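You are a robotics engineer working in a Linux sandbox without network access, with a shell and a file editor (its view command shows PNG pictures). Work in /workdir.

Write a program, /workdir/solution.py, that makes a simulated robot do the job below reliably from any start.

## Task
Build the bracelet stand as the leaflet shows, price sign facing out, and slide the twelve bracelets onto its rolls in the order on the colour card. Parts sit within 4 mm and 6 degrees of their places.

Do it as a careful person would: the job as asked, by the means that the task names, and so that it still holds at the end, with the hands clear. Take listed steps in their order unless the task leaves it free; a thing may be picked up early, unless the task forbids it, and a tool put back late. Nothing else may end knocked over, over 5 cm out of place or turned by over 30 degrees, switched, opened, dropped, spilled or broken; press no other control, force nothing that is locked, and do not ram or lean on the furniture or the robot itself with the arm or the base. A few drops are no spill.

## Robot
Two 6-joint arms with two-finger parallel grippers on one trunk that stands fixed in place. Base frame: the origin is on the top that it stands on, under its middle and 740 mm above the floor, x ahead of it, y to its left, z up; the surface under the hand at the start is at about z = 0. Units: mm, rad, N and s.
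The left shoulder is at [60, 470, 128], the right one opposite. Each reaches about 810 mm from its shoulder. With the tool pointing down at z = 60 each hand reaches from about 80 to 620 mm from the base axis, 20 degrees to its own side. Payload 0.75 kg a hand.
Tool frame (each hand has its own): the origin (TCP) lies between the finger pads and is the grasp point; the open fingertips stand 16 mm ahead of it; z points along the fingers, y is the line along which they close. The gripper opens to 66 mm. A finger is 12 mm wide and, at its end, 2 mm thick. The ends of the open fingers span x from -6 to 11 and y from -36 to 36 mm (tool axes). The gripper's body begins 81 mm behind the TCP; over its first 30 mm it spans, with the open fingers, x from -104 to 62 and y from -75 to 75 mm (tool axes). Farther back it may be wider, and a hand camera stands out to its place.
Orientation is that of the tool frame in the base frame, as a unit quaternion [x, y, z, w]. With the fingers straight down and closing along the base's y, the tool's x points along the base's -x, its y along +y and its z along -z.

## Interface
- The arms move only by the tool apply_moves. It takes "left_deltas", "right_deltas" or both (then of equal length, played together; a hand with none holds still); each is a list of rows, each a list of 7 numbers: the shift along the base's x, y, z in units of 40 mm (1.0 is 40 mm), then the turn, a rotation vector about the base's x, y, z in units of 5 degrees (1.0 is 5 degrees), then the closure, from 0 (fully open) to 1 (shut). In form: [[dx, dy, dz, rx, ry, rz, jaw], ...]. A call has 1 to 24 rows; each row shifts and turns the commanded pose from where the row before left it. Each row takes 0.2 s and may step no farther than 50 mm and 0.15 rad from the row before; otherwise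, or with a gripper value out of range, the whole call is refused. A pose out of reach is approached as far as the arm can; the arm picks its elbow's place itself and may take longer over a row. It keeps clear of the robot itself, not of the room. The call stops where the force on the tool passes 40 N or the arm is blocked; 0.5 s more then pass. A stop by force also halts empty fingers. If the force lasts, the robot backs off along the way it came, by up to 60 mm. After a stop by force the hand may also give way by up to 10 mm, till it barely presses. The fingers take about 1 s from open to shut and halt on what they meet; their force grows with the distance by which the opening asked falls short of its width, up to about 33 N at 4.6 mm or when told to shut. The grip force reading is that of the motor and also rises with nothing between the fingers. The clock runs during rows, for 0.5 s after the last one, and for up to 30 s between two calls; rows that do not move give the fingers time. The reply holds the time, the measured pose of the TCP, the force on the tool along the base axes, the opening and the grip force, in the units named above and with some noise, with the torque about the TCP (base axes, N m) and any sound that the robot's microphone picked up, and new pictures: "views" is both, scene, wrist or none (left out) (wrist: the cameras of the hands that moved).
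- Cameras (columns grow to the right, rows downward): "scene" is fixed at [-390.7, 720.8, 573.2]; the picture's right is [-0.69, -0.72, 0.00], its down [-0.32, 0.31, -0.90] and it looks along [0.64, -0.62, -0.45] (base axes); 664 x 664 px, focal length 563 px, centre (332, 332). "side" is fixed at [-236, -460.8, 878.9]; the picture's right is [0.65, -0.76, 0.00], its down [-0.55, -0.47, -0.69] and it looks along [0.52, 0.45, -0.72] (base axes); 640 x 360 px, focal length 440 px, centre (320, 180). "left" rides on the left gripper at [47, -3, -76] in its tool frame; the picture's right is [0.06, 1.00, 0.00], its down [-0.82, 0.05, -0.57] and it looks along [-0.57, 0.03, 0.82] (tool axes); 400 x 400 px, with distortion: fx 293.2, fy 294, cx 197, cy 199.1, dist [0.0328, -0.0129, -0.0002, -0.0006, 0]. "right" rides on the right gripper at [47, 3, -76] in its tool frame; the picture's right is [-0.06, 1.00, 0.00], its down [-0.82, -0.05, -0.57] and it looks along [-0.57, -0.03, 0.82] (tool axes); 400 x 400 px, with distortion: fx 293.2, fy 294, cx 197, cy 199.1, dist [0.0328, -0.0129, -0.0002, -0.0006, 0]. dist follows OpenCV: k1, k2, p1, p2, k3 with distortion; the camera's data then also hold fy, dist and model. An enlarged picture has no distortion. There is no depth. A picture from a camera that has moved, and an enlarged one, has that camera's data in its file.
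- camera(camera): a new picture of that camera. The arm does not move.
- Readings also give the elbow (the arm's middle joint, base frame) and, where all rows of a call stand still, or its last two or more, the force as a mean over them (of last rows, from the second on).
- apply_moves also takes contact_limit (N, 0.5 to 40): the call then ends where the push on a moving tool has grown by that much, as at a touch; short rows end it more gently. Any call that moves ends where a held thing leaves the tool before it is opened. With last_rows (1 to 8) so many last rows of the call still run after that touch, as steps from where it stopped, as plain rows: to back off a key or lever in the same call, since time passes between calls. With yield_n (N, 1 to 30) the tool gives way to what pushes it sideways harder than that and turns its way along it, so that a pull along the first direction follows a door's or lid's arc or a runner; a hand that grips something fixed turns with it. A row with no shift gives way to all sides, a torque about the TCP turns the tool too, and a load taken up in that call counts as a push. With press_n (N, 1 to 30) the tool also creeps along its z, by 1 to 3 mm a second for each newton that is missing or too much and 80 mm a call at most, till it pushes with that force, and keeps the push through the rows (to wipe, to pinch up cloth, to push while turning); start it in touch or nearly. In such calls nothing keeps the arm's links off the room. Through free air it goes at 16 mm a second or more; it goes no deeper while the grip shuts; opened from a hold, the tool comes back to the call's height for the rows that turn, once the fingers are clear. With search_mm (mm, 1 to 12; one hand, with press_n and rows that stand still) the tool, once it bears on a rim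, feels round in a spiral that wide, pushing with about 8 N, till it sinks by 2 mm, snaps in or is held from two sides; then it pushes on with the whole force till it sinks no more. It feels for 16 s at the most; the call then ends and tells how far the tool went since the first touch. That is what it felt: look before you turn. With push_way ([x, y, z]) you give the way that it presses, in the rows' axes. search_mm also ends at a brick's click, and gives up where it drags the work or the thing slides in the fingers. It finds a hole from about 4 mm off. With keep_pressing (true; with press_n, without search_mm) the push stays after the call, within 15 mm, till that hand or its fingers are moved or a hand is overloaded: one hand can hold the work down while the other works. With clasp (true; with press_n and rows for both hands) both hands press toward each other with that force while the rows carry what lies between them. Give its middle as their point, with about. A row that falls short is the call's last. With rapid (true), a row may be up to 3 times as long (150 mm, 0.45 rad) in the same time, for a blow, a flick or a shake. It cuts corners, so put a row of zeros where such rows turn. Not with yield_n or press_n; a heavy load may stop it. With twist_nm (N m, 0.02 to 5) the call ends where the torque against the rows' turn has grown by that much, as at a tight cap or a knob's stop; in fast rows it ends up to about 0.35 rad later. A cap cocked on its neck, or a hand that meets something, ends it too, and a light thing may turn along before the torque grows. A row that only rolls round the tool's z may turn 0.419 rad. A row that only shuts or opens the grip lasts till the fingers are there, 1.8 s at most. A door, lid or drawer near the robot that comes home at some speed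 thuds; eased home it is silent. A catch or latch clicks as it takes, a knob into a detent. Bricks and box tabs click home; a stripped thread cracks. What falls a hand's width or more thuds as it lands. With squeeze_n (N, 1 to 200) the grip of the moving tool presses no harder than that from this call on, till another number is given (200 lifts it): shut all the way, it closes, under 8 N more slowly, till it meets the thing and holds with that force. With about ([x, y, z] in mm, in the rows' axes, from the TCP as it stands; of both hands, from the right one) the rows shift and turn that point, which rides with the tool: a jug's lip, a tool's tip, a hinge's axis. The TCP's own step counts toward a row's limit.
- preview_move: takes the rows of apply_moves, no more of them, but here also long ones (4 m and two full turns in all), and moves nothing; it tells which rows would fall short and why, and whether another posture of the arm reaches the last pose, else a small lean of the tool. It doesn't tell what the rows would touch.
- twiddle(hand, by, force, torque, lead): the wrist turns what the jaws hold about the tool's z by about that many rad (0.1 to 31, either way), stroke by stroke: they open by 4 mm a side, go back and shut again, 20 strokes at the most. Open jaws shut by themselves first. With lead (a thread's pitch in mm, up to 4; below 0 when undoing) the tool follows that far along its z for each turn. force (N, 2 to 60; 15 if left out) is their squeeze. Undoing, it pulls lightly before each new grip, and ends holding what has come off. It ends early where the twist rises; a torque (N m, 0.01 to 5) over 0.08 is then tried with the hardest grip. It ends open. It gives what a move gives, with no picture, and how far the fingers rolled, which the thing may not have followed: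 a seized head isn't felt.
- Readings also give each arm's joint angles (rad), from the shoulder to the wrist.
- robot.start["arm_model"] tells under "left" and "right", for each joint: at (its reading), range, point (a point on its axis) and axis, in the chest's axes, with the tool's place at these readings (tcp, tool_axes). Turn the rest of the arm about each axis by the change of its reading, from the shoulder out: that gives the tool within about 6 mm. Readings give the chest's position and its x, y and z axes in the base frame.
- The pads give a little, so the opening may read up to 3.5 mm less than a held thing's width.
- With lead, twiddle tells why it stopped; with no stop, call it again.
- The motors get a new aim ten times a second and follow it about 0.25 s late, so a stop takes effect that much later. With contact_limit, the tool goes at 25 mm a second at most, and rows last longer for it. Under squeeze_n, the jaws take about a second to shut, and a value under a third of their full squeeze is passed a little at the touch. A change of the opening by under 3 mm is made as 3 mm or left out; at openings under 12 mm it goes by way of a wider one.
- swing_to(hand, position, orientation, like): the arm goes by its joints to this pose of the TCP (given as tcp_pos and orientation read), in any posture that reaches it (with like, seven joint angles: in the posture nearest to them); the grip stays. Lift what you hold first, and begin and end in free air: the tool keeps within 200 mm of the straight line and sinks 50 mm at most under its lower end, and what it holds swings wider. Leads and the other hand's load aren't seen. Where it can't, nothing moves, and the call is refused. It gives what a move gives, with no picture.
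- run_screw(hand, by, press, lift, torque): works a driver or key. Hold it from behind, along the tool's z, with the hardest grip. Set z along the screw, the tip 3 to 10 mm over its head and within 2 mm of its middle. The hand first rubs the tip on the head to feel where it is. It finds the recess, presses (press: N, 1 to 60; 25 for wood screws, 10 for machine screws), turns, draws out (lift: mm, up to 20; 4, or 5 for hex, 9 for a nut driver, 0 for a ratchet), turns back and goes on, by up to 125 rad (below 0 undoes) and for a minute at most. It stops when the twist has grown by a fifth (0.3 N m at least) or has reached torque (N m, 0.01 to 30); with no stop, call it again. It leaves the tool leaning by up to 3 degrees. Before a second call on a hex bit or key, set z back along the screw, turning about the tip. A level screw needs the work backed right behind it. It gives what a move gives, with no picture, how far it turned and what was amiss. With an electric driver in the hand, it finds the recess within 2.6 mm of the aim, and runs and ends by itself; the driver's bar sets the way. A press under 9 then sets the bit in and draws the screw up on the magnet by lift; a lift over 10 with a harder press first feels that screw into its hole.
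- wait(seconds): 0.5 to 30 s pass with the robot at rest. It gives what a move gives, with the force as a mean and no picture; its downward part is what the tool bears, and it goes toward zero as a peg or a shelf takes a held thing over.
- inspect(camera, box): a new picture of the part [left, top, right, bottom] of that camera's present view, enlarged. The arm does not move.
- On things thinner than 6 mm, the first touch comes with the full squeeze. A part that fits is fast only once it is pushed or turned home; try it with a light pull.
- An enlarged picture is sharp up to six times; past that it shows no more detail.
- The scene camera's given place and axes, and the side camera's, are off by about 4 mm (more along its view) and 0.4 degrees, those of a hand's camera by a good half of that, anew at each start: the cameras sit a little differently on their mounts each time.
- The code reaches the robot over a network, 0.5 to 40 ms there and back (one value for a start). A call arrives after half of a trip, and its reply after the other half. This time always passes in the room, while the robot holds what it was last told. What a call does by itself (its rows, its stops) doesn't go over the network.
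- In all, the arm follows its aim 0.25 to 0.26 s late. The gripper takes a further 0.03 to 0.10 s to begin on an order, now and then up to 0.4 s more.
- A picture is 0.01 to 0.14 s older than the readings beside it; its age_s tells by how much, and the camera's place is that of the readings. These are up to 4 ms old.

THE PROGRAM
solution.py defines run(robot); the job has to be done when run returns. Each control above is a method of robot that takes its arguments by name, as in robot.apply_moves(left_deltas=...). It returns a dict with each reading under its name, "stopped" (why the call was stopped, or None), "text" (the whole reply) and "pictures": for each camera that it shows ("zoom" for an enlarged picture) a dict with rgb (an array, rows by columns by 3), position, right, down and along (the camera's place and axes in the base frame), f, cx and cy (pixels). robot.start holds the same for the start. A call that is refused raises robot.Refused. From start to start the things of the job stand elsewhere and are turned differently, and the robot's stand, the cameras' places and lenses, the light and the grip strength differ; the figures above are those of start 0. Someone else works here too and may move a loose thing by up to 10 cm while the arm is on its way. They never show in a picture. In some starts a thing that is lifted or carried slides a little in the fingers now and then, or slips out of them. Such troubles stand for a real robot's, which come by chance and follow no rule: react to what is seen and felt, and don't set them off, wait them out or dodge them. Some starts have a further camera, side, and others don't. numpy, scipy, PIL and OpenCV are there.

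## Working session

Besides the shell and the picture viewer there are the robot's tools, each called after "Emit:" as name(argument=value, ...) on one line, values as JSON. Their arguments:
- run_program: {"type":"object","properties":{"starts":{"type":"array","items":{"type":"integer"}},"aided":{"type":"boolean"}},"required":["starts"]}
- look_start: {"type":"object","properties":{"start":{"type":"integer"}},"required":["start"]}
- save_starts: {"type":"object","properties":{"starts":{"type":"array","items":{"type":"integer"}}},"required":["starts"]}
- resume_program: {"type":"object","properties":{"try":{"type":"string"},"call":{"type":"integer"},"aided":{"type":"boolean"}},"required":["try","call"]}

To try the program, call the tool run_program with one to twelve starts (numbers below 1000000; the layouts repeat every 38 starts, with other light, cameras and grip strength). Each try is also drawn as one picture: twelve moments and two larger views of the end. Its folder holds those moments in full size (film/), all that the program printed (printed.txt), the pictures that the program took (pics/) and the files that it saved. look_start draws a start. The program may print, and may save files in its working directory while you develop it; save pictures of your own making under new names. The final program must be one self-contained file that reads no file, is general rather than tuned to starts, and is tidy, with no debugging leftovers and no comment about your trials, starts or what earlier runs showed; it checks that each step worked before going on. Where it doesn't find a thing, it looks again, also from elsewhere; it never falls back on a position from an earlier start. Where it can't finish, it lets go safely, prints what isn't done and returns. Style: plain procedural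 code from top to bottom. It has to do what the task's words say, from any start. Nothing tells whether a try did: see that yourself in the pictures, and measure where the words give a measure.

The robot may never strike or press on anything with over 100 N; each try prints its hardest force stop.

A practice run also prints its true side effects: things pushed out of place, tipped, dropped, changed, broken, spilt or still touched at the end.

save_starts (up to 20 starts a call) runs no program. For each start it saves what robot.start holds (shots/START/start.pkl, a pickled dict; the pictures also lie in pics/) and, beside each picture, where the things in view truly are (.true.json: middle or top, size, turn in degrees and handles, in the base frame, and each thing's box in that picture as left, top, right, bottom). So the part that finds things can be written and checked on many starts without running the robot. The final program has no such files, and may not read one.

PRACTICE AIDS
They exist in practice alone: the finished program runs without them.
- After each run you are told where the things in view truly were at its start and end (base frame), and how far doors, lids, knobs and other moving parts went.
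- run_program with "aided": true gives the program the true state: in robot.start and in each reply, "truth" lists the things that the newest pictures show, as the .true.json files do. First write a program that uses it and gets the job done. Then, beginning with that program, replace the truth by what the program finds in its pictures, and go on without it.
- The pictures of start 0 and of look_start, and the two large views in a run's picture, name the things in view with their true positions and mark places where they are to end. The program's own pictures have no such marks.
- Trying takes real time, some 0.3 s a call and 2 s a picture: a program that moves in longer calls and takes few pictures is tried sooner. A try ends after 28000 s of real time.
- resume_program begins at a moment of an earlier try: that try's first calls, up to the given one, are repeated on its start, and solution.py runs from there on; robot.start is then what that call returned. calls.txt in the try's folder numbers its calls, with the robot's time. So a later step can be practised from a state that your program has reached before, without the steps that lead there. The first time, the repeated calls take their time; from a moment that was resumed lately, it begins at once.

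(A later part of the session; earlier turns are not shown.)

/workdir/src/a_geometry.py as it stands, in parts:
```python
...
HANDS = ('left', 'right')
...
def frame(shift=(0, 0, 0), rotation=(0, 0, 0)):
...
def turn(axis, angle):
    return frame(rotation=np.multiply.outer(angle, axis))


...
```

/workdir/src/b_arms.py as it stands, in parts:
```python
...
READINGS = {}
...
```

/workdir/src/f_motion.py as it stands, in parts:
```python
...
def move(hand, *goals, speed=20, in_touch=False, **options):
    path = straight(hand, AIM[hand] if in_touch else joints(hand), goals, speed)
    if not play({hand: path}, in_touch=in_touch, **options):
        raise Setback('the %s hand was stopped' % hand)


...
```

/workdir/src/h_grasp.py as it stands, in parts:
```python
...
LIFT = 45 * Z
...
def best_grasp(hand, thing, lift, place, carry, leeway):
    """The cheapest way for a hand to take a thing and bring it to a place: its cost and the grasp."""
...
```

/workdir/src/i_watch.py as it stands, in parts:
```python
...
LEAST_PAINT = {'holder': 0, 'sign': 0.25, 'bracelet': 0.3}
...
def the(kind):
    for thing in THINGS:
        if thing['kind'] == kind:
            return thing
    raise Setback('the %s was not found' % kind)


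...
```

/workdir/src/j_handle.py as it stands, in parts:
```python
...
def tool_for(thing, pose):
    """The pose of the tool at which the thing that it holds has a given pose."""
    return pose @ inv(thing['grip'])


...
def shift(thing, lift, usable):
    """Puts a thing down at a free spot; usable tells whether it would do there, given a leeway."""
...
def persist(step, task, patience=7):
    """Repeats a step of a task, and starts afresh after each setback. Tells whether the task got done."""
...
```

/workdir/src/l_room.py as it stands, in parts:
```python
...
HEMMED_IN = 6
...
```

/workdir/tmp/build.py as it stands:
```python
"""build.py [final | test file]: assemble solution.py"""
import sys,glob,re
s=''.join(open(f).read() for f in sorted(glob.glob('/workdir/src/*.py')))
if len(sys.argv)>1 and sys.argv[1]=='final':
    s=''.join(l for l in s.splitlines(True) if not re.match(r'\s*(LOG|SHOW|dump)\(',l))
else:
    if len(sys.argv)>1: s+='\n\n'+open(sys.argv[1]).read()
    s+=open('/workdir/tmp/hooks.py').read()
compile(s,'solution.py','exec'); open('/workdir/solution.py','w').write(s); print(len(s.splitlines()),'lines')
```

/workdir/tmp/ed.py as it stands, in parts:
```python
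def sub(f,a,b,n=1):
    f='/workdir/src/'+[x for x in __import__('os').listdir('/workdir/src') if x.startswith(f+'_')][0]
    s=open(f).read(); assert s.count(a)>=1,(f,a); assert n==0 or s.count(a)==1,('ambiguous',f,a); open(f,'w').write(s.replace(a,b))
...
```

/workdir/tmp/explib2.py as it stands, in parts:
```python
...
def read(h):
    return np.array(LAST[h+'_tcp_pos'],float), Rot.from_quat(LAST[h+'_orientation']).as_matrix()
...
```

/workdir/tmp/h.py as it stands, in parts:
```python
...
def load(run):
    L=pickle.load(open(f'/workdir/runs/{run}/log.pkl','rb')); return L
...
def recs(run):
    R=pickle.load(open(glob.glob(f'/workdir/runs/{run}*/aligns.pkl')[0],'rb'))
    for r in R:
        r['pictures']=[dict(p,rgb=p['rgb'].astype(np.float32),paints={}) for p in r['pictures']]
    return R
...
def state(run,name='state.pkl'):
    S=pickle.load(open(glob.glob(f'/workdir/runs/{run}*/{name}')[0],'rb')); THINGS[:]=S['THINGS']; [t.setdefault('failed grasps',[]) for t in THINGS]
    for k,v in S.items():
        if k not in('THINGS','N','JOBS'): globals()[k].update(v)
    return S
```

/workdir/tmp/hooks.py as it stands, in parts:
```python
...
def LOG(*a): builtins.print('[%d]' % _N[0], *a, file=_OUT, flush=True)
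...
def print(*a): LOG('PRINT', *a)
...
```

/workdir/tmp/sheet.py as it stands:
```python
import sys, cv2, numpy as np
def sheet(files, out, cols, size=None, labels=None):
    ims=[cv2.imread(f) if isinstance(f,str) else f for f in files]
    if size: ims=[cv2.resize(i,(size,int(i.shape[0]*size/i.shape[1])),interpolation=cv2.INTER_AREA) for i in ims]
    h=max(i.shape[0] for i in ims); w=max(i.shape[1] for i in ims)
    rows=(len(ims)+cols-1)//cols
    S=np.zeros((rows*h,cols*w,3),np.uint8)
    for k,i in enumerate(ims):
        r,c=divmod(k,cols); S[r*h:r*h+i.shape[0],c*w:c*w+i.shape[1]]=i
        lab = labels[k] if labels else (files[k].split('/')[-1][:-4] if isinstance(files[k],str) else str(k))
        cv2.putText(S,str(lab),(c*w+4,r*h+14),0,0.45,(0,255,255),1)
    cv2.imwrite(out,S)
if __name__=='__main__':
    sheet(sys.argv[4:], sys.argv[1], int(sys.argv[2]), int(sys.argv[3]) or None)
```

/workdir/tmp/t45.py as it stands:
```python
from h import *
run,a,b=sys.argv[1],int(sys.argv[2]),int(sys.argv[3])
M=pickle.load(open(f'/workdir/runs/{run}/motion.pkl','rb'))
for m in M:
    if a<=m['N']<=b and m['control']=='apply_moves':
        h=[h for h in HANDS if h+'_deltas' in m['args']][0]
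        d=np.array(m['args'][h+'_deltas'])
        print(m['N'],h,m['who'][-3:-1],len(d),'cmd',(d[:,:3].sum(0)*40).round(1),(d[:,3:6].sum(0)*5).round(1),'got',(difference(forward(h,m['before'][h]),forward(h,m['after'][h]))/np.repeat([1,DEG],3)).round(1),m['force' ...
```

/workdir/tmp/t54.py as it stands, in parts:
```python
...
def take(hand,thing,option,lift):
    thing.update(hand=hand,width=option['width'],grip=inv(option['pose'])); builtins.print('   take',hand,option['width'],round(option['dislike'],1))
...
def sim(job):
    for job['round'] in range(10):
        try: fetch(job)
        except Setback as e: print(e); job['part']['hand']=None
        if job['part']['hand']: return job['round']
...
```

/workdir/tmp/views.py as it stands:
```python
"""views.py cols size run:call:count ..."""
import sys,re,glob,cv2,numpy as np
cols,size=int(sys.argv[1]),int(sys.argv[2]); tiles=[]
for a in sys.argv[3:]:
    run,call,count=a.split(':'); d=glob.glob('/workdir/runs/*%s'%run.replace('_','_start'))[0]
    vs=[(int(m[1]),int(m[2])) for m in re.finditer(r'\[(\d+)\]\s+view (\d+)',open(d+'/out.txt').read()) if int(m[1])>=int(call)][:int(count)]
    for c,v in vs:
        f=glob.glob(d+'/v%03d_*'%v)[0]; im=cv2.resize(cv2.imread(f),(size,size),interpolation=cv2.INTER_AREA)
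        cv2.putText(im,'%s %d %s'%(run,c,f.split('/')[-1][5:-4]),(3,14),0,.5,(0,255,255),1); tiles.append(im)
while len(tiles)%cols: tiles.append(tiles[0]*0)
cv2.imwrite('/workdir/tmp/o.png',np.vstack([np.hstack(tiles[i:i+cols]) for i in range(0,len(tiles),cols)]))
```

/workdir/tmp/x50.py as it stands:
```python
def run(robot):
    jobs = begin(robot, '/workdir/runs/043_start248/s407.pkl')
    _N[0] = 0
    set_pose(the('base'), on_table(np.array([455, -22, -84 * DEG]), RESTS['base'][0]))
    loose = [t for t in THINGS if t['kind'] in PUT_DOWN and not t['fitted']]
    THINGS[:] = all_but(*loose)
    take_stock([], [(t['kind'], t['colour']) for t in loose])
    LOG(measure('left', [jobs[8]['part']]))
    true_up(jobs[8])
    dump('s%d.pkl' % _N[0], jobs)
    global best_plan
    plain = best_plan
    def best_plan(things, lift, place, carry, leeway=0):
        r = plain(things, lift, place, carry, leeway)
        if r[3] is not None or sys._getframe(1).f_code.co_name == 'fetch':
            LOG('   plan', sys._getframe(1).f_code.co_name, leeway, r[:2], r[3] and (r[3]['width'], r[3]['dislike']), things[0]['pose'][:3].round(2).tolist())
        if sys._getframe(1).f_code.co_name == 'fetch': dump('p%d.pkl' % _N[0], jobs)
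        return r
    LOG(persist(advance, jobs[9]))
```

```bash
cd /workdir/tmp; python3 t45.py 044_start248 160 190 | cut -c1-200; grep "^\[15[5-9]\]\|^\[16[0-9]\]" ../runs/044_start248/out.txt | grep -v "plan shift" | cut -c1-200; python3 views.py 3 420 044_248:155:1 044_248:159:1 044_248:195:1
```

```text
160 left ['take', 'move'] 4 cmd [  3.2  -0.3 -32.2] [-0.5  0.4  0.1] got [  2.7   0.8 -34.6  -0.5   0.6  -0. ] [0.1, -0.8, -0.1] q [-0.99  0.44  1.56  0.01  1.16  1.01]
161 left ['take', 'move'] 5 cmd [ -0.1  -0.8 -22.6] [ 0.  -0.2  0. ] got [  0.6  -1.6 -21.9   0.   -0.3  -0.1] [0.2, -2.1, -0.2] q [-0.99  0.47  1.58  0.02  1.1   1.  ]
162 left ['take', 'move'] 4 cmd [-0.9  1.1 -5.7] [-0.   0.1  0.1] got [-0.7  1.4 -4.6  0.  -0.1  0.3] [1.8, -3.2, 0.3] q [-0.99  0.48  1.6   0.02  1.09  0.99]
163 left ['take', 'set_jaw'] 4 cmd [0. 0. 0.] [0. 0. 0.] got [ 0.2 -0.1  0.  -0.1 -0.2 -0.1] [2.2, -4.9, 4.0] q [-0.99  0.47  1.6   0.02  1.08  0.99]
164 left ['leave', 'move'] 6 cmd [-0.1  0.6 45.1] [ 0.  -0.1  0.1] got [ 0.  -0.8 41.8  0.3  0.4  0.2] [3.3, -5.3, -1.4] q [-0.99  0.42  1.53  0.02  1.21  0.99]
165 left ['travel', 'follow'] 9 cmd [-159.5  134.5   -0.6] [-0.8 -0.4 27.8] got [-158.4  136.7    7.4   -0.8   -1.6   28. ] [-0.1, 0.1, -1.5] q [-1.22 -0.18  2.32  0.03  1.01  0.26]
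166 left ['put_down', 'move'] 6 cmd [ -0.5  -2.3 -27.1] [ 0.   0.2 -0.3] got [ -0.7  -2.5 -18.9  -0.4  -0.1  -0.6] [-2.5, 10.1, 28.8] q [-1.23 -0.14  2.35  0.03  0.93  0.27]
167 left ['put_down', 'move'] 5 cmd [  0.    0.3 -18.2] [0.4 0.4 0.3] got [-0.4 -1.5 -1.9 -0.8 -0.  -0.5] [-1.5, 2.9, 0.4] q [-1.23 -0.14  2.36  0.03  0.91  0.28]
168 left ['recover', '<lambda>'] 4 cmd [0. 0. 0.] [0. 0. 0.] got [ 0.2  0.  -0.  -0.1 -0.1 -0.1] [-0.9, 2.9, -1.6] q [-1.23 -0.14  2.36  0.03  0.91  0.28]
169 left ['leave', 'move'] 4 cmd [ 0.8  4.2 20.9] [1.3 0.3 1.2] got [ 1.5  5.3 19.1  1.6  0.6  1.1] [0.5, -0.9, -1.2] q [-1.21 -0.18  2.32  0.03  1.01  0.27]
170 right ['recover', '<lambda>'] 4 cmd [0. 0. 0.] [0. 0. 0.] got [0. 0. 0. 0. 0. 0.] [0.5, 0.1, 0.8] q [-0.01 -0.33  1.66  0.05  1.88 -0.02]
171 left ['travel', 'follow'] 12 cmd [  0.1 -20.   -0.1] [-1.2 -0.5 50.7] got [ -1.4 -20.3  -0.2  -1.   -1.2  50.6] [-0.8, 3.3, -2.0] q [-1.24 -0.12  2.26  0.03  1.01 -0.64]
172 left ['put_down', 'move'] 6 cmd [  1.3   0.3 -25.5] [ 0.1  0.1 -0. ] got [  1.4  -0.1 -19.4   0.3  -0.1   0.7] [-2.5, 6.7, 19.6] q [-1.24 -0.07  2.29  0.03  0.94 -0.66]
173 left ['put_down', 'move'] 4 cmd [ -0.2   0.5 -16. ] [-0.1  0.3 -0.7] got [ 0.5 -1.2 -1.9 -1.   0.1 -0.6] [0.0, -1.5, 2.3] q [-1.24 -0.08  2.3   0.02  0.92 -0.64]
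174 left ['recover', '<lambda>'] 4 cmd [0. 0. 0.] [0. 0. 0.] got [-0.7  1.7  0.3  0.7 -0.1  0.5] [-0.4, 0.6, -2.0] q [-1.24 -0.08  2.3   0.03  0.93 -0.65]
175 left ['leave', 'move'] 4 cmd [-1.3 -0.2 21.1] [ 0.1  0.1 -0.6] got [-2.6 -0.4 20.   0.2  0.3 -0.8] [0.9, 0.2, -2.8] q [-1.25 -0.12  2.26  0.02  1.01 -0.64]
176 right ['recover', '<lambda>'] 4 cmd [0. 0. 0.] [0. 0. 0.] got [0. 0. 0. 0. 0. 0.] [0.0, -0.7, -0.4] q [-0.01 -0.33  1.66  0.05  1.88 -0.02]
177 left ['travel', 'follow'] 8 cmd [ -3.8 -46.6   1.3] [-0.5 -0.2 30.6] got [ -2.7 -46.5   0.8  -0.1  -0.5  30.7] [-0.4, 1.6, -1.7] q [-1.3   0.02  2.1   0.02  1.04 -1.23]
178 left ['put_down', 'move'] 6 cmd [ -1.2  -0.1 -25.7] [-0.2 -0.  -0.2] got [  0.   -0.1 -21.5  -0.3  -0.3  -0.3] [0.0, 3.9, 8.6] q [-1.3   0.05  2.14  0.03  0.96 -1.23]
179 left ['put_down', 'move'] 4 cmd [ -1.3   0.2 -14.1] [0.1 0.3 0. ] got [-0.9 -1.6 -1.3 -1.1 -0.  -0. ] [0.2, -0.1, 2.6] q [-1.3   0.05  2.15  0.02  0.94 -1.23]
180 left ['recover', '<lambda>'] 4 cmd [0. 0. 0.] [0. 0. 0.] got [ 0.1 -0.  -0.  -0.  -0.  -0. ] [-0.6, -2.0, 1.7] q [-1.3   0.05  2.15  0.02  0.94 -1.23]
181 left ['leave', 'move'] 4 cmd [ 0.7  2.  22.9] [1.4 0.3 0.3] got [ 0.8  3.5 19.2  1.8  0.4  0.3] [0.4, 1.6, -2.6] q [-1.3   0.02  2.11  0.02  1.04 -1.23]
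182 right ['recover', '<lambda>'] 4 cmd [0. 0. 0.] [0. 0. 0.] got [0. 0. 0. 0. 0. 0.] [0.0, 0.0, 0.2] q [-0.01 -0.33  1.66  0.05  1.88 -0.02]
183 left ['travel', 'follow'] 21 cmd [ 21.6 107.5   1.6] [   1.8    0.2 -101.3] got [  20.4  106.8    5.6    0.8    2.5 -101.4] [0.2, -1.2, -1.3] q [-1.09 -0.29  2.42  0.03  1.02  0.75]
184 left ['put_down', 'move'] 6 cmd [  0.5   0.1 -27.1] [-0.2 -0.  -0. ] got [  0.4   0.7 -23.8  -0.3   0.1  -0.1] [-1.1, 1.3, 13.0] q [-1.08 -0.23  2.47  0.02  0.92  0.76]
185 left ['put_down', 'move'] 4 cmd [ -0.2  -0.5 -13.2] [ 0.1 -0.1  0. ] got [ 0.4 -0.4 -0.5 -0.4 -0.1  0.1] [-0.4, 1.0, 1.1] q [-1.08 -0.24  2.47  0.02  0.91  0.76]
186 left ['recover', '<lambda>'] 4 cmd [0. 0. 0.] [0. 0. 0.] got [ 0.3  0.1  0.1  0.2 -0.1 -0.1] [-0.8, 1.3, -1.4] q [-1.08 -0.23  2.47  0.03  0.91  0.76]
187 left ['leave', 'move'] 5 cmd [-1.2 -0.2 24.4] [0.5 0.1 0.1] got [-0.7 -0.6 22.5  0.7  0.   0.4] [1.5, -2.9, -3.1] q [-1.09 -0.28  2.42  0.03  1.02  0.75]
188 right ['recover', '<lambda>'] 4 cmd [0. 0. 0.] [0. 0. 0.] got [0. 0. 0. 0. 0. 0.] [-0.6, 0.3, 0.1] q [-0.01 -0.33  1.66  0.05  1.88 -0.02]
189 left ['travel', 'follow'] 11 cmd [ 102.2 -213.6    4.9] [-1.7 -0.9 48.3] got [  77.2 -161.8   13.6   -0.4   -0.8   35.7] [-1.4, 2.5, -1.6] q [-1.1   0.25  1.73  0.03  1.18  0.11]
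190 left ['recover', '<lambda>'] 4 cmd [0. 0. 0.] [0. 0. 0.] got [ 0.1 -0.1  0.1 -0.  -0.   0. ] [-0.9, 2.4, -0.8] q [-1.1   0.25  1.73  0.03  1.18  0.11]
[155]    refit roll [-3.19  0.51 -0.31  0.26  0.14  0.36] share 0.97 paint 0.95 doubt 0.62
[155]    view 18 locate
[155]    votes [ 0.    0.   -0.88 -1.  ]
[155]    plan fetch 0 (np.float64(103.62483380279343), 'left') None [[0.47, -0.89, 0.0, 306.94], [0.89, 0.46, -0.01, 93.98], [0.0, 0.01, 1.0, 20.66]]
[155] PRINT Moving the roll to a handier spot.
[155]    plan <lambda> 0.10000000000000009 (np.float64(10.096811650636928), 'left') (36, 2.225) [[-0.01, -1.0, 0.0, 148.45], [1.0, -0.01, 0.0, 228.67], [0.0, 0.0, 1.0, 21.0]]
[159]    refit roll [ 1.65 -0.43 -0.42 -0.35  0.09 -0.07] share 0.99 paint 0.98 doubt 0.41
[159]    view 19 take
[161]    nearing [-0.9   1.19 -0.64]
[162]    nearing [-0.27 -0.19 -1.02]
[162]    at grasp [-0.27 -0.19 -1.02] dislike 0.0
[163]    gripped 41.5 28.6
[167] stopped: stopped in row 3 (left hand): the force on the tool passed its limit at 43 N (the readings are from after the stop); the commanded pose is now the measured one
[167] PRINT Trying again: the left hand was stopped
```

View /workdir/tmp/o.png

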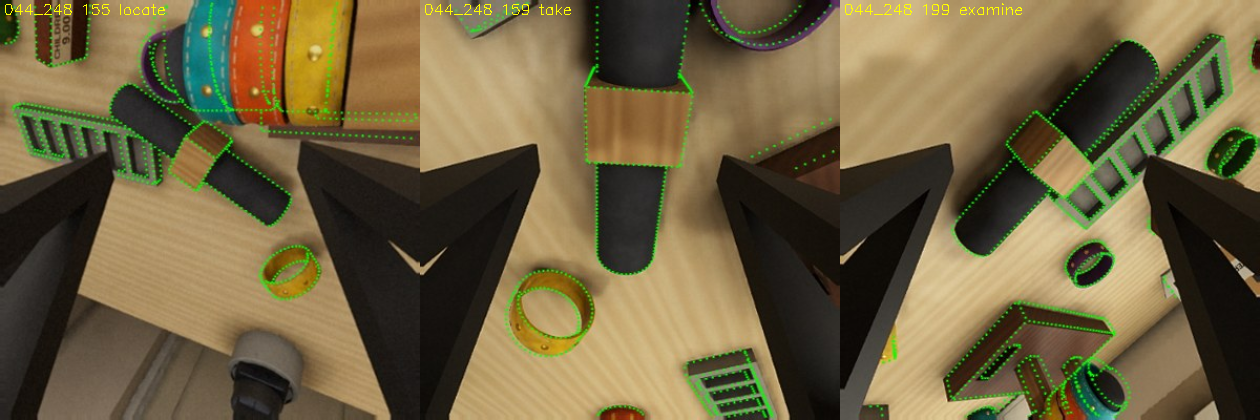

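```bash
cd /workdir/tmp; cat > t55.py <<'E'
import pickle,glob,numpy as np
F=[]
for f in glob.glob('/workdir/runs/0[34]*/motion.pkl'):
    if '044' in f: continue
    M=pickle.load(open(f,'rb')); k=0
    for m in M:
        if m['who'][-3:-1]==['put_down','move'] or m['who'][-4:-2]==['put_down','move'] :
            h='left' if 'left_deltas' in m['args'] else 'right'; k+=1
            if k<=2: F.append((m['force'][h][2],f.split('/')[-2],m['N'],m['held'][h]))
        else: k=0
F.sort(); print(len(F),np.percentile([f[0] for f in F],[0,5,50,95,99,100]),F[-8:])
E
python3 t55.py; grep -n "def put_down" -A14 ../src/j_handle.py; grep -n "def fetch" -A20 ../src/k_build.py; grep -n "def refit(" -A24 ../src/i_watch.py; cat ed.py
```

```text
346 [-3.4   -2.1   -0.9    0.4    1.665 16.1  ] [(1.0, '038_start114', 89, 'bracelet'), (1.1, '041_start201', 750, 'sign'), (1.4, '035_start48', 217, 'short post'), (1.5, '036_start57', 71, 'bracelet'), (1.8, '039_start175', 670, 'bracelet'), (2.7, '035_start48', 93, 'short post'), (5.1, '033_start2', 217, 'roll'), (16.1, '033_start2', 218, 'roll')]
99:def put_down(thing, spot):
100-    """Lowers a held thing until the table bears it."""
101-    hand = thing['hand']
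102-    spot = easiest(thing, spot, LIFT)
103-    WAY_OUT.pop(hand, None)
104-    travel(hand, inverse(hand, tool_for(thing, frame(LIFT) @ spot)))
105-    WAY_OUT[hand] = tool_pose(hand)
106-    for height in (20, 10, *range(7, -12, -2)):
107-        move(hand, tool_for(thing, frame(height * Z) @ spot), speed=8)
108-        if height < 10 and thing['pose'][2, 3] - spot[2, 3] - height > 2.5:
109-            break
110-    let_go(thing)
111-    thing.update(pose=spot, lost=False)
112-
113-
211:def fetch(job):
212-    """Takes the job's part, or the handier of two alike, so that it can be brought to its place."""
213-    place, carry = place_for(job)
214-    parts = [thing for thing in THINGS if (thing['kind'], thing['colour']) == (job['kind'], job['colour']) and not thing['fitted']]
215-    if not parts:
216-        return take_stock([], [(job['kind'], job['colour'])])
217-    _, hand, thing, _ = best_plan([job['part']] if 'part' in job else parts, LIFT, place, carry)
218-    job['part'] = thing
219-    on_stand = misplacement(thing, job)[0] < norm(carry) - 20
220-    if not on_stand:
221-        locate(thing, hand)
222-    lift = carry + HANG * Z if on_stand else LIFT
223-    _, hand, _, option = best_plan([thing], lift, place, carry)
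224-    if option is None:
225-        return shift(thing, lift, lambda leeway: best_plan([thing], LIFT, place, carry, leeway)[3])
226-    take(hand, thing, option, lift)
227-
228-
229-def advance(job):
230-    """Does what comes next for a job. Tells whether the pictures show its part in its place."""
231-    thing = job.get('part')
66:def refit(thing, pictures, spread, guesses=()):
67-    """Corrects a thing's pose if the pictures show its edges and its paint near it, or near one of the guesses."""
68-    best, others = (0, None, None), all_but(thing)
69-    for guess in guesses or [thing['pose']]:
70-        motion, share, doubt = align([dict(thing, pose=guess)], pictures, spread, others)
71-        points, values = points_in(dict(thing, pose=motion @ guess)), [0]
72-        for picture in pictures:
73-            own = np.max([paint(picture, name) for name in paints_of(thing)], 0)
74-            values += list(pixel_values(own, project(picture, points)[0])[in_sight(picture, points, others)])
75-        LOG('   refit', name_of(thing), difference(thing['pose'], motion @ guess) / np.repeat([1, DEG], 3), 'share %.2f paint %.2f doubt %.2f' % (share, np.mean(values), doubt))
76-        painted = np.mean(values) >= LEAST_PAINT.get(thing['kind'], 0.45) * (1 if share < 0.8 else 0.4)
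77-        LOG('   off the pads') if share > 0.6 and thing['hand'] and not between_pads(thing, motion @ guess) else 0
78-        if share > 0.6 and painted and (not thing['hand'] or between_pads(thing, motion @ guess)):
79-            score = share + 0.3 * np.mean(values) + 0.04 * (guess is thing['pose'])
80-            best = max(best, (score, motion @ guess, doubt), key=lambda fit: fit[0])
81-    if best[1] is not None:
82-        set_pose(thing, best[1])
83-        thing['doubt'] = best[2]
84-    return best[1] is not None
85-
86-
87-def refit_held(thing, pictures):
88-    """Refits a thing that may have slid between the pads. A post is too slim to show its heading, but lies flat on them."""
89-    slid = painted_pose(thing, pictures, tool_pose(thing['hand']), (20, 2, 20, 0.02, 0.25, 0.02))
90-    shown = refit(thing, pictures, (6, 6, 6, 5, 5, 4), [thing['pose'], slid])
def sub(f,a,b,n=1):
    f='/workdir/src/'+[x for x in __import__('os').listdir('/workdir/src') if x.startswith(f+'_')][0]
    s=open(f).read(); assert s.count(a)>=1,(f,a); assert n==0 or s.count(a)==1,('ambiguous',f,a); open(f,'w').write(s.replace(a,b))
def between(f,a,b,new):
    f='/workdir/src/'+[x for x in __import__('os').listdir('/workdir/src') if x.startswith(f+'_')][0]
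    s=open(f).read(); i=s.index(a); j=s.index(b,i) if b else len(s); open(f,'w').write(s[:i]+new+s[j:])
```

```bash
cd /workdir/tmp; cp -r ../src ../tmp/src_042; cat > e60.py <<'E'
from ed import *
sub('j','''    """Lowers a held thing until the table bears it."""''','''    """Lowers a held thing until the table bears it, which is early if it has slid in the fingers."""''')
sub('j','''    for height in (20, 10, *range(7, -12, -2)):
        move(hand, tool_for(thing, frame(height * Z) @ spot), speed=8)
        if height < 10 and thing['pose'][2, 3] - spot[2, 3] - height > 2.5:
''','''    for height in (*range(35, 9, -5), *range(7, -12, -2)):
        move(hand, tool_for(thing, frame(height * Z) @ spot), speed=8)
        if READINGS[hand + '_ft_force'][2] > 8 or height < 10 and thing['pose'][2, 3] - spot[2, 3] - height > 2.5:
''')
sub('k','''    _, hand, _, option = best_plan([thing], lift, place, carry)
    if option is None:
        return shift(thing, lift, lambda leeway: best_plan([thing], LIFT, place, carry, leeway)[3])
    take(hand, thing, option, lift)
''','''    for leeway in (0, min(job['round'], 1)):
        _, hand, _, option = best_plan([thing], lift, place, carry, leeway)
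        if option:
            return take(hand, thing, option, lift)
    one_sided = not both_reach(thing)
    shift(thing, lift, lambda leeway: best_plan([thing], LIFT, place, carry, leeway)[3]
          or one_sided and leeway > -1 and both_reach(thing))
''')
sub('k','''def fetch(job):
    """Takes the job's part, or the handier of two alike, so that it can be brought to its place."""
''','''def both_reach(thing):
    return all(best_grasp(hand, thing, LIFT, thing['pose'], LIFT, -1)[0] < HEMMED_IN / 2 for hand in HANDS)


def fetch(job):
    """Takes the job's part, or the handier of two alike, so that it can be brought to its place.

    Where no grasp serves for that, the part is moved to a spot where one does, or where both hands can get at it.
    """
''')
sub('i','''        painted = np.mean(values) >= LEAST_PAINT.get(thing['kind'], 0.45) * (1 if share < 0.8 else 0.4)
''','''        needed = 0 if thing['hand'] and share > 0.9 else LEAST_PAINT.get(thing['kind'], 0.45) * (1 if share < 0.8 else 0.4)
''')
sub('i','''if share > 0.6 and painted and (not''','''if share > 0.6 and np.mean(values) >= needed and (not''')
E
PYTHONPATH=. python3 e60.py; cat > t56.py <<'E'
from t54 import *
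import h; h.take,h.put_down,h.locate=take,put_down,locate
for rep in range(3):
    S=state('043_start249','s602.pkl'); READINGS.update(S['READINGS']); sg=the('sign'); job=S['JOBS'][-1]
    R=[r for r in recs('043_start249') if r['N'] in (604,608,613)]; r=R[rep]
    sg['pose']=r['res'][0]@r['things'][0]['pose']
    if r['N']==604: sg['pose']=sg['pose']@turn(Z,np.pi)
    t0=time.time(); print('rounds',sim(job),round(time.time()-t0))
E
timeout 560 python3 t56.py
```

```text
Moving the sign to a handier spot.
the sign is out of reach
Moving the sign to a handier spot.
   take left 60 0.4
   put [458.   6.] [[-1.0, 0.1, 0.0], [-0.1, -1.0, 0.0], [0.0, 0.0, 1.0]]
Moving the sign to a handier spot.
   take right 60 0.8
   put [443. -77.] [[0.5, -0.9, 0.0], [0.9, 0.5, 0.0], [0.0, 0.0, 1.0]]
   take right 60 0.1
rounds 3 53
Moving the sign to a handier spot.
   take right 16 1.3
   put [ 468. -100.] [[0.1, 1.0, 0.0], [-1.0, 0.1, 0.0], [0.0, 0.0, 1.0]]
   take right 60 0.2
rounds 1 16
Moving the sign to a handier spot.
the sign is out of reach
Moving the sign to a handier spot.
   take left 60 0.7
   put [459. -17.] [[-1.0, 0.1, 0.0], [-0.1, -1.0, 0.0], [0.0, 0.0, 1.0]]
Moving the sign to a handier spot.
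   take right 16 1.3
   put [468. -30.] [[0.2, 1.0, 0.0], [-1.0, 0.2, 0.0], [0.0, 0.0, 1.0]]
   take right 60 0.2
rounds 3 59
```

```bash
cd /workdir/tmp; cat > e61.py <<'E'
from ed import *
sub('k','''LIFT, -1)[0] < HEMMED_IN / 2 for hand in HANDS)''','''LIFT, -0.5)[1] for hand in HANDS)''')
E
PYTHONPATH=. python3 e61.py; timeout 560 python3 t56.py; cd ..; ls runs/044_start248/s*.pkl; sed -n 1,3p tmp/x50.py
```

```text
Moving the sign to a handier spot.
   take left 60 0.3
   put [495. 103.] [[-0.2, 1.0, 0.0], [-1.0, -0.2, 0.0], [0.0, 0.0, 1.0]]
Moving the sign to a handier spot.
   take left 16 1.3
   put [485.  46.] [[1.0, 0.2, 0.0], [-0.2, 1.0, 0.0], [0.0, 0.0, 1.0]]
   take right 60 0.4
rounds 2 11
Moving the sign to a handier spot.
   take left 60 0.4
   put [481.  94.] [[-1.0, -0.0, 0.0], [0.0, -1.0, 0.0], [0.0, 0.0, 1.0]]
Moving the sign to a handier spot.
   take right 60 1.2
   put [ 433. -102.] [[-0.7, 0.8, 0.0], [-0.8, -0.7, 0.0], [0.0, 0.0, 1.0]]
   take right 60 0.2
rounds 2 38
Moving the sign to a handier spot.
   take left 60 0.3
   put [497.  95.] [[-0.2, 1.0, 0.0], [-1.0, -0.2, 0.0], [0.0, 0.0, 1.0]]
Moving the sign to a handier spot.
   take left 16 1.3
   put [500.  19.] [[0.4, 0.9, 0.0], [-0.9, 0.4, 0.0], [0.0, 0.0, 1.0]]
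   take right 60 0.3
rounds 2 7
runs/044_start248/s33.pkl
runs/044_start248/state.pkl
def run(robot):
    jobs = begin(robot, '/workdir/runs/043_start248/s407.pkl')
    _N[0] = 0
```

```bash
cd /workdir; python3 - <<'E'
s=open('tmp/x50.py').read()
s=s[:s.index("    global best_plan")]+"    LOG(persist(advance, jobs[9]))\n"
open('tmp/x51.py','w').write(s)
E
python3 tmp/build.py tmp/x51.py
```

```text
2160 lines
```

Emit:
resume_program(try="042_start248", call=503)

```text
start 248: the program ran to its end; ended at 1443 s after 112 calls; force stops 0; side effects: none; picture: runs/045_start248/film.png
truly, at the start (base frame, mm): weighted stand base middle [378.0, 1.0, 15.0], turned -86.0 degrees; short oak post middle [499.0, 241.0, 57.0], turned -89.0 degrees; velvet roll middle [395.0, -250.0, 21.0], turned -90.0 degrees; studded bracelet middle [515.0, 139.0, 10.0], turned -7.0 degrees; studded bracelet middle [193.0, 291.0, 10.0], turned 175.0 degrees; studded bracelet middle [178.0, 146.0, 10.0], turned -165.0 degrees; studded bracelet middle [251.0, -460.0, 10.0], turned -176.0 degrees; studded bracelet middle [473.0, -127.0, 10.0], turned 53.0 degrees; studded bracelet middle [365.0, -394.0, 10.0], turned -173.0 degrees; tall oak post middle [498.0, 305.0, 95.0], turned -89.0 degrees; velvet roll middle [482.0, -331.0, 21.0], turned -75.0 degrees; studded bracelet middle [324.0, 411.0, 10.0], turned -62.0 degrees; studded bracelet middle [383.0, 126.0, 10.0], turned 1.0 degrees; studded bracelet middle [415.0, 335.0, 10.0], turned -173.0 degrees; studded bracelet middle [348.0, -120.0, 10.0], turned 76.0 degrees; studded bracelet middle [509.0, -195.0, 10.0], turned -52.0 degrees
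truly, at the end (base frame, mm): weighted stand base middle [455.0, -22.0, 15.0], turned -84.0 degrees; short oak post middle [420.0, -26.0, 61.0], turned -173.0 degrees; velvet roll middle [420.0, -26.0, 116.0], turned -82.0 degrees; studded bracelet middle [411.0, 42.0, 109.0], turned 95.0 degrees; studded bracelet middle [414.0, 23.0, 109.0], turned 95.0 degrees; studded bracelet middle [416.0, 1.0, 109.0], turned 98.0 degrees; studded bracelet middle [424.0, -55.0, 109.0], turned -83.0 degrees; studded bracelet middle [427.0, -75.0, 109.0], turned -82.0 degrees; studded bracelet middle [430.0, -97.0, 109.0], turned -83.0 degrees; tall oak post middle [520.0, -15.0, 99.0], turned -83.0 degrees; velvet roll middle [520.0, -15.0, 191.0], turned -83.0 degrees; studded bracelet middle [324.0, 411.0, 10.0], turned -62.0 degrees; studded bracelet middle [383.0, 126.0, 10.0], turned 1.0 degrees; studded bracelet middle [415.0, 335.0, 10.0], turned -173.0 degrees; studded bracelet middle [207.0, -11.0, 29.0], turned -134.0 degrees; studded bracelet middle [509.0, -195.0, 10.0], turned -52.0 degrees
```

```bash
cd /workdir; grep "PRINT\|stopped\|True\|False\|slid\|gripped\|TEXT\|off by\|at grasp" runs/045_start248/out.txt | cut -c1-160 | head -40; python3 tmp/build.py
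```

```text
[31] True
[36] PRINT Moving the roll to a handier spot.
[43]    at grasp [ 1.66  0.05 -0.01] dislike 2.0
[44]    gripped 35.3 29.2
[62]    off by 315.7 mm 21.4 deg
[80]    at grasp [-0.34  2.37 -1.84] dislike 2.225
[81]    gripped 35.0 29.0
[112]    off by 1.0 mm 0.4 deg
[112] True
2147 lines
```

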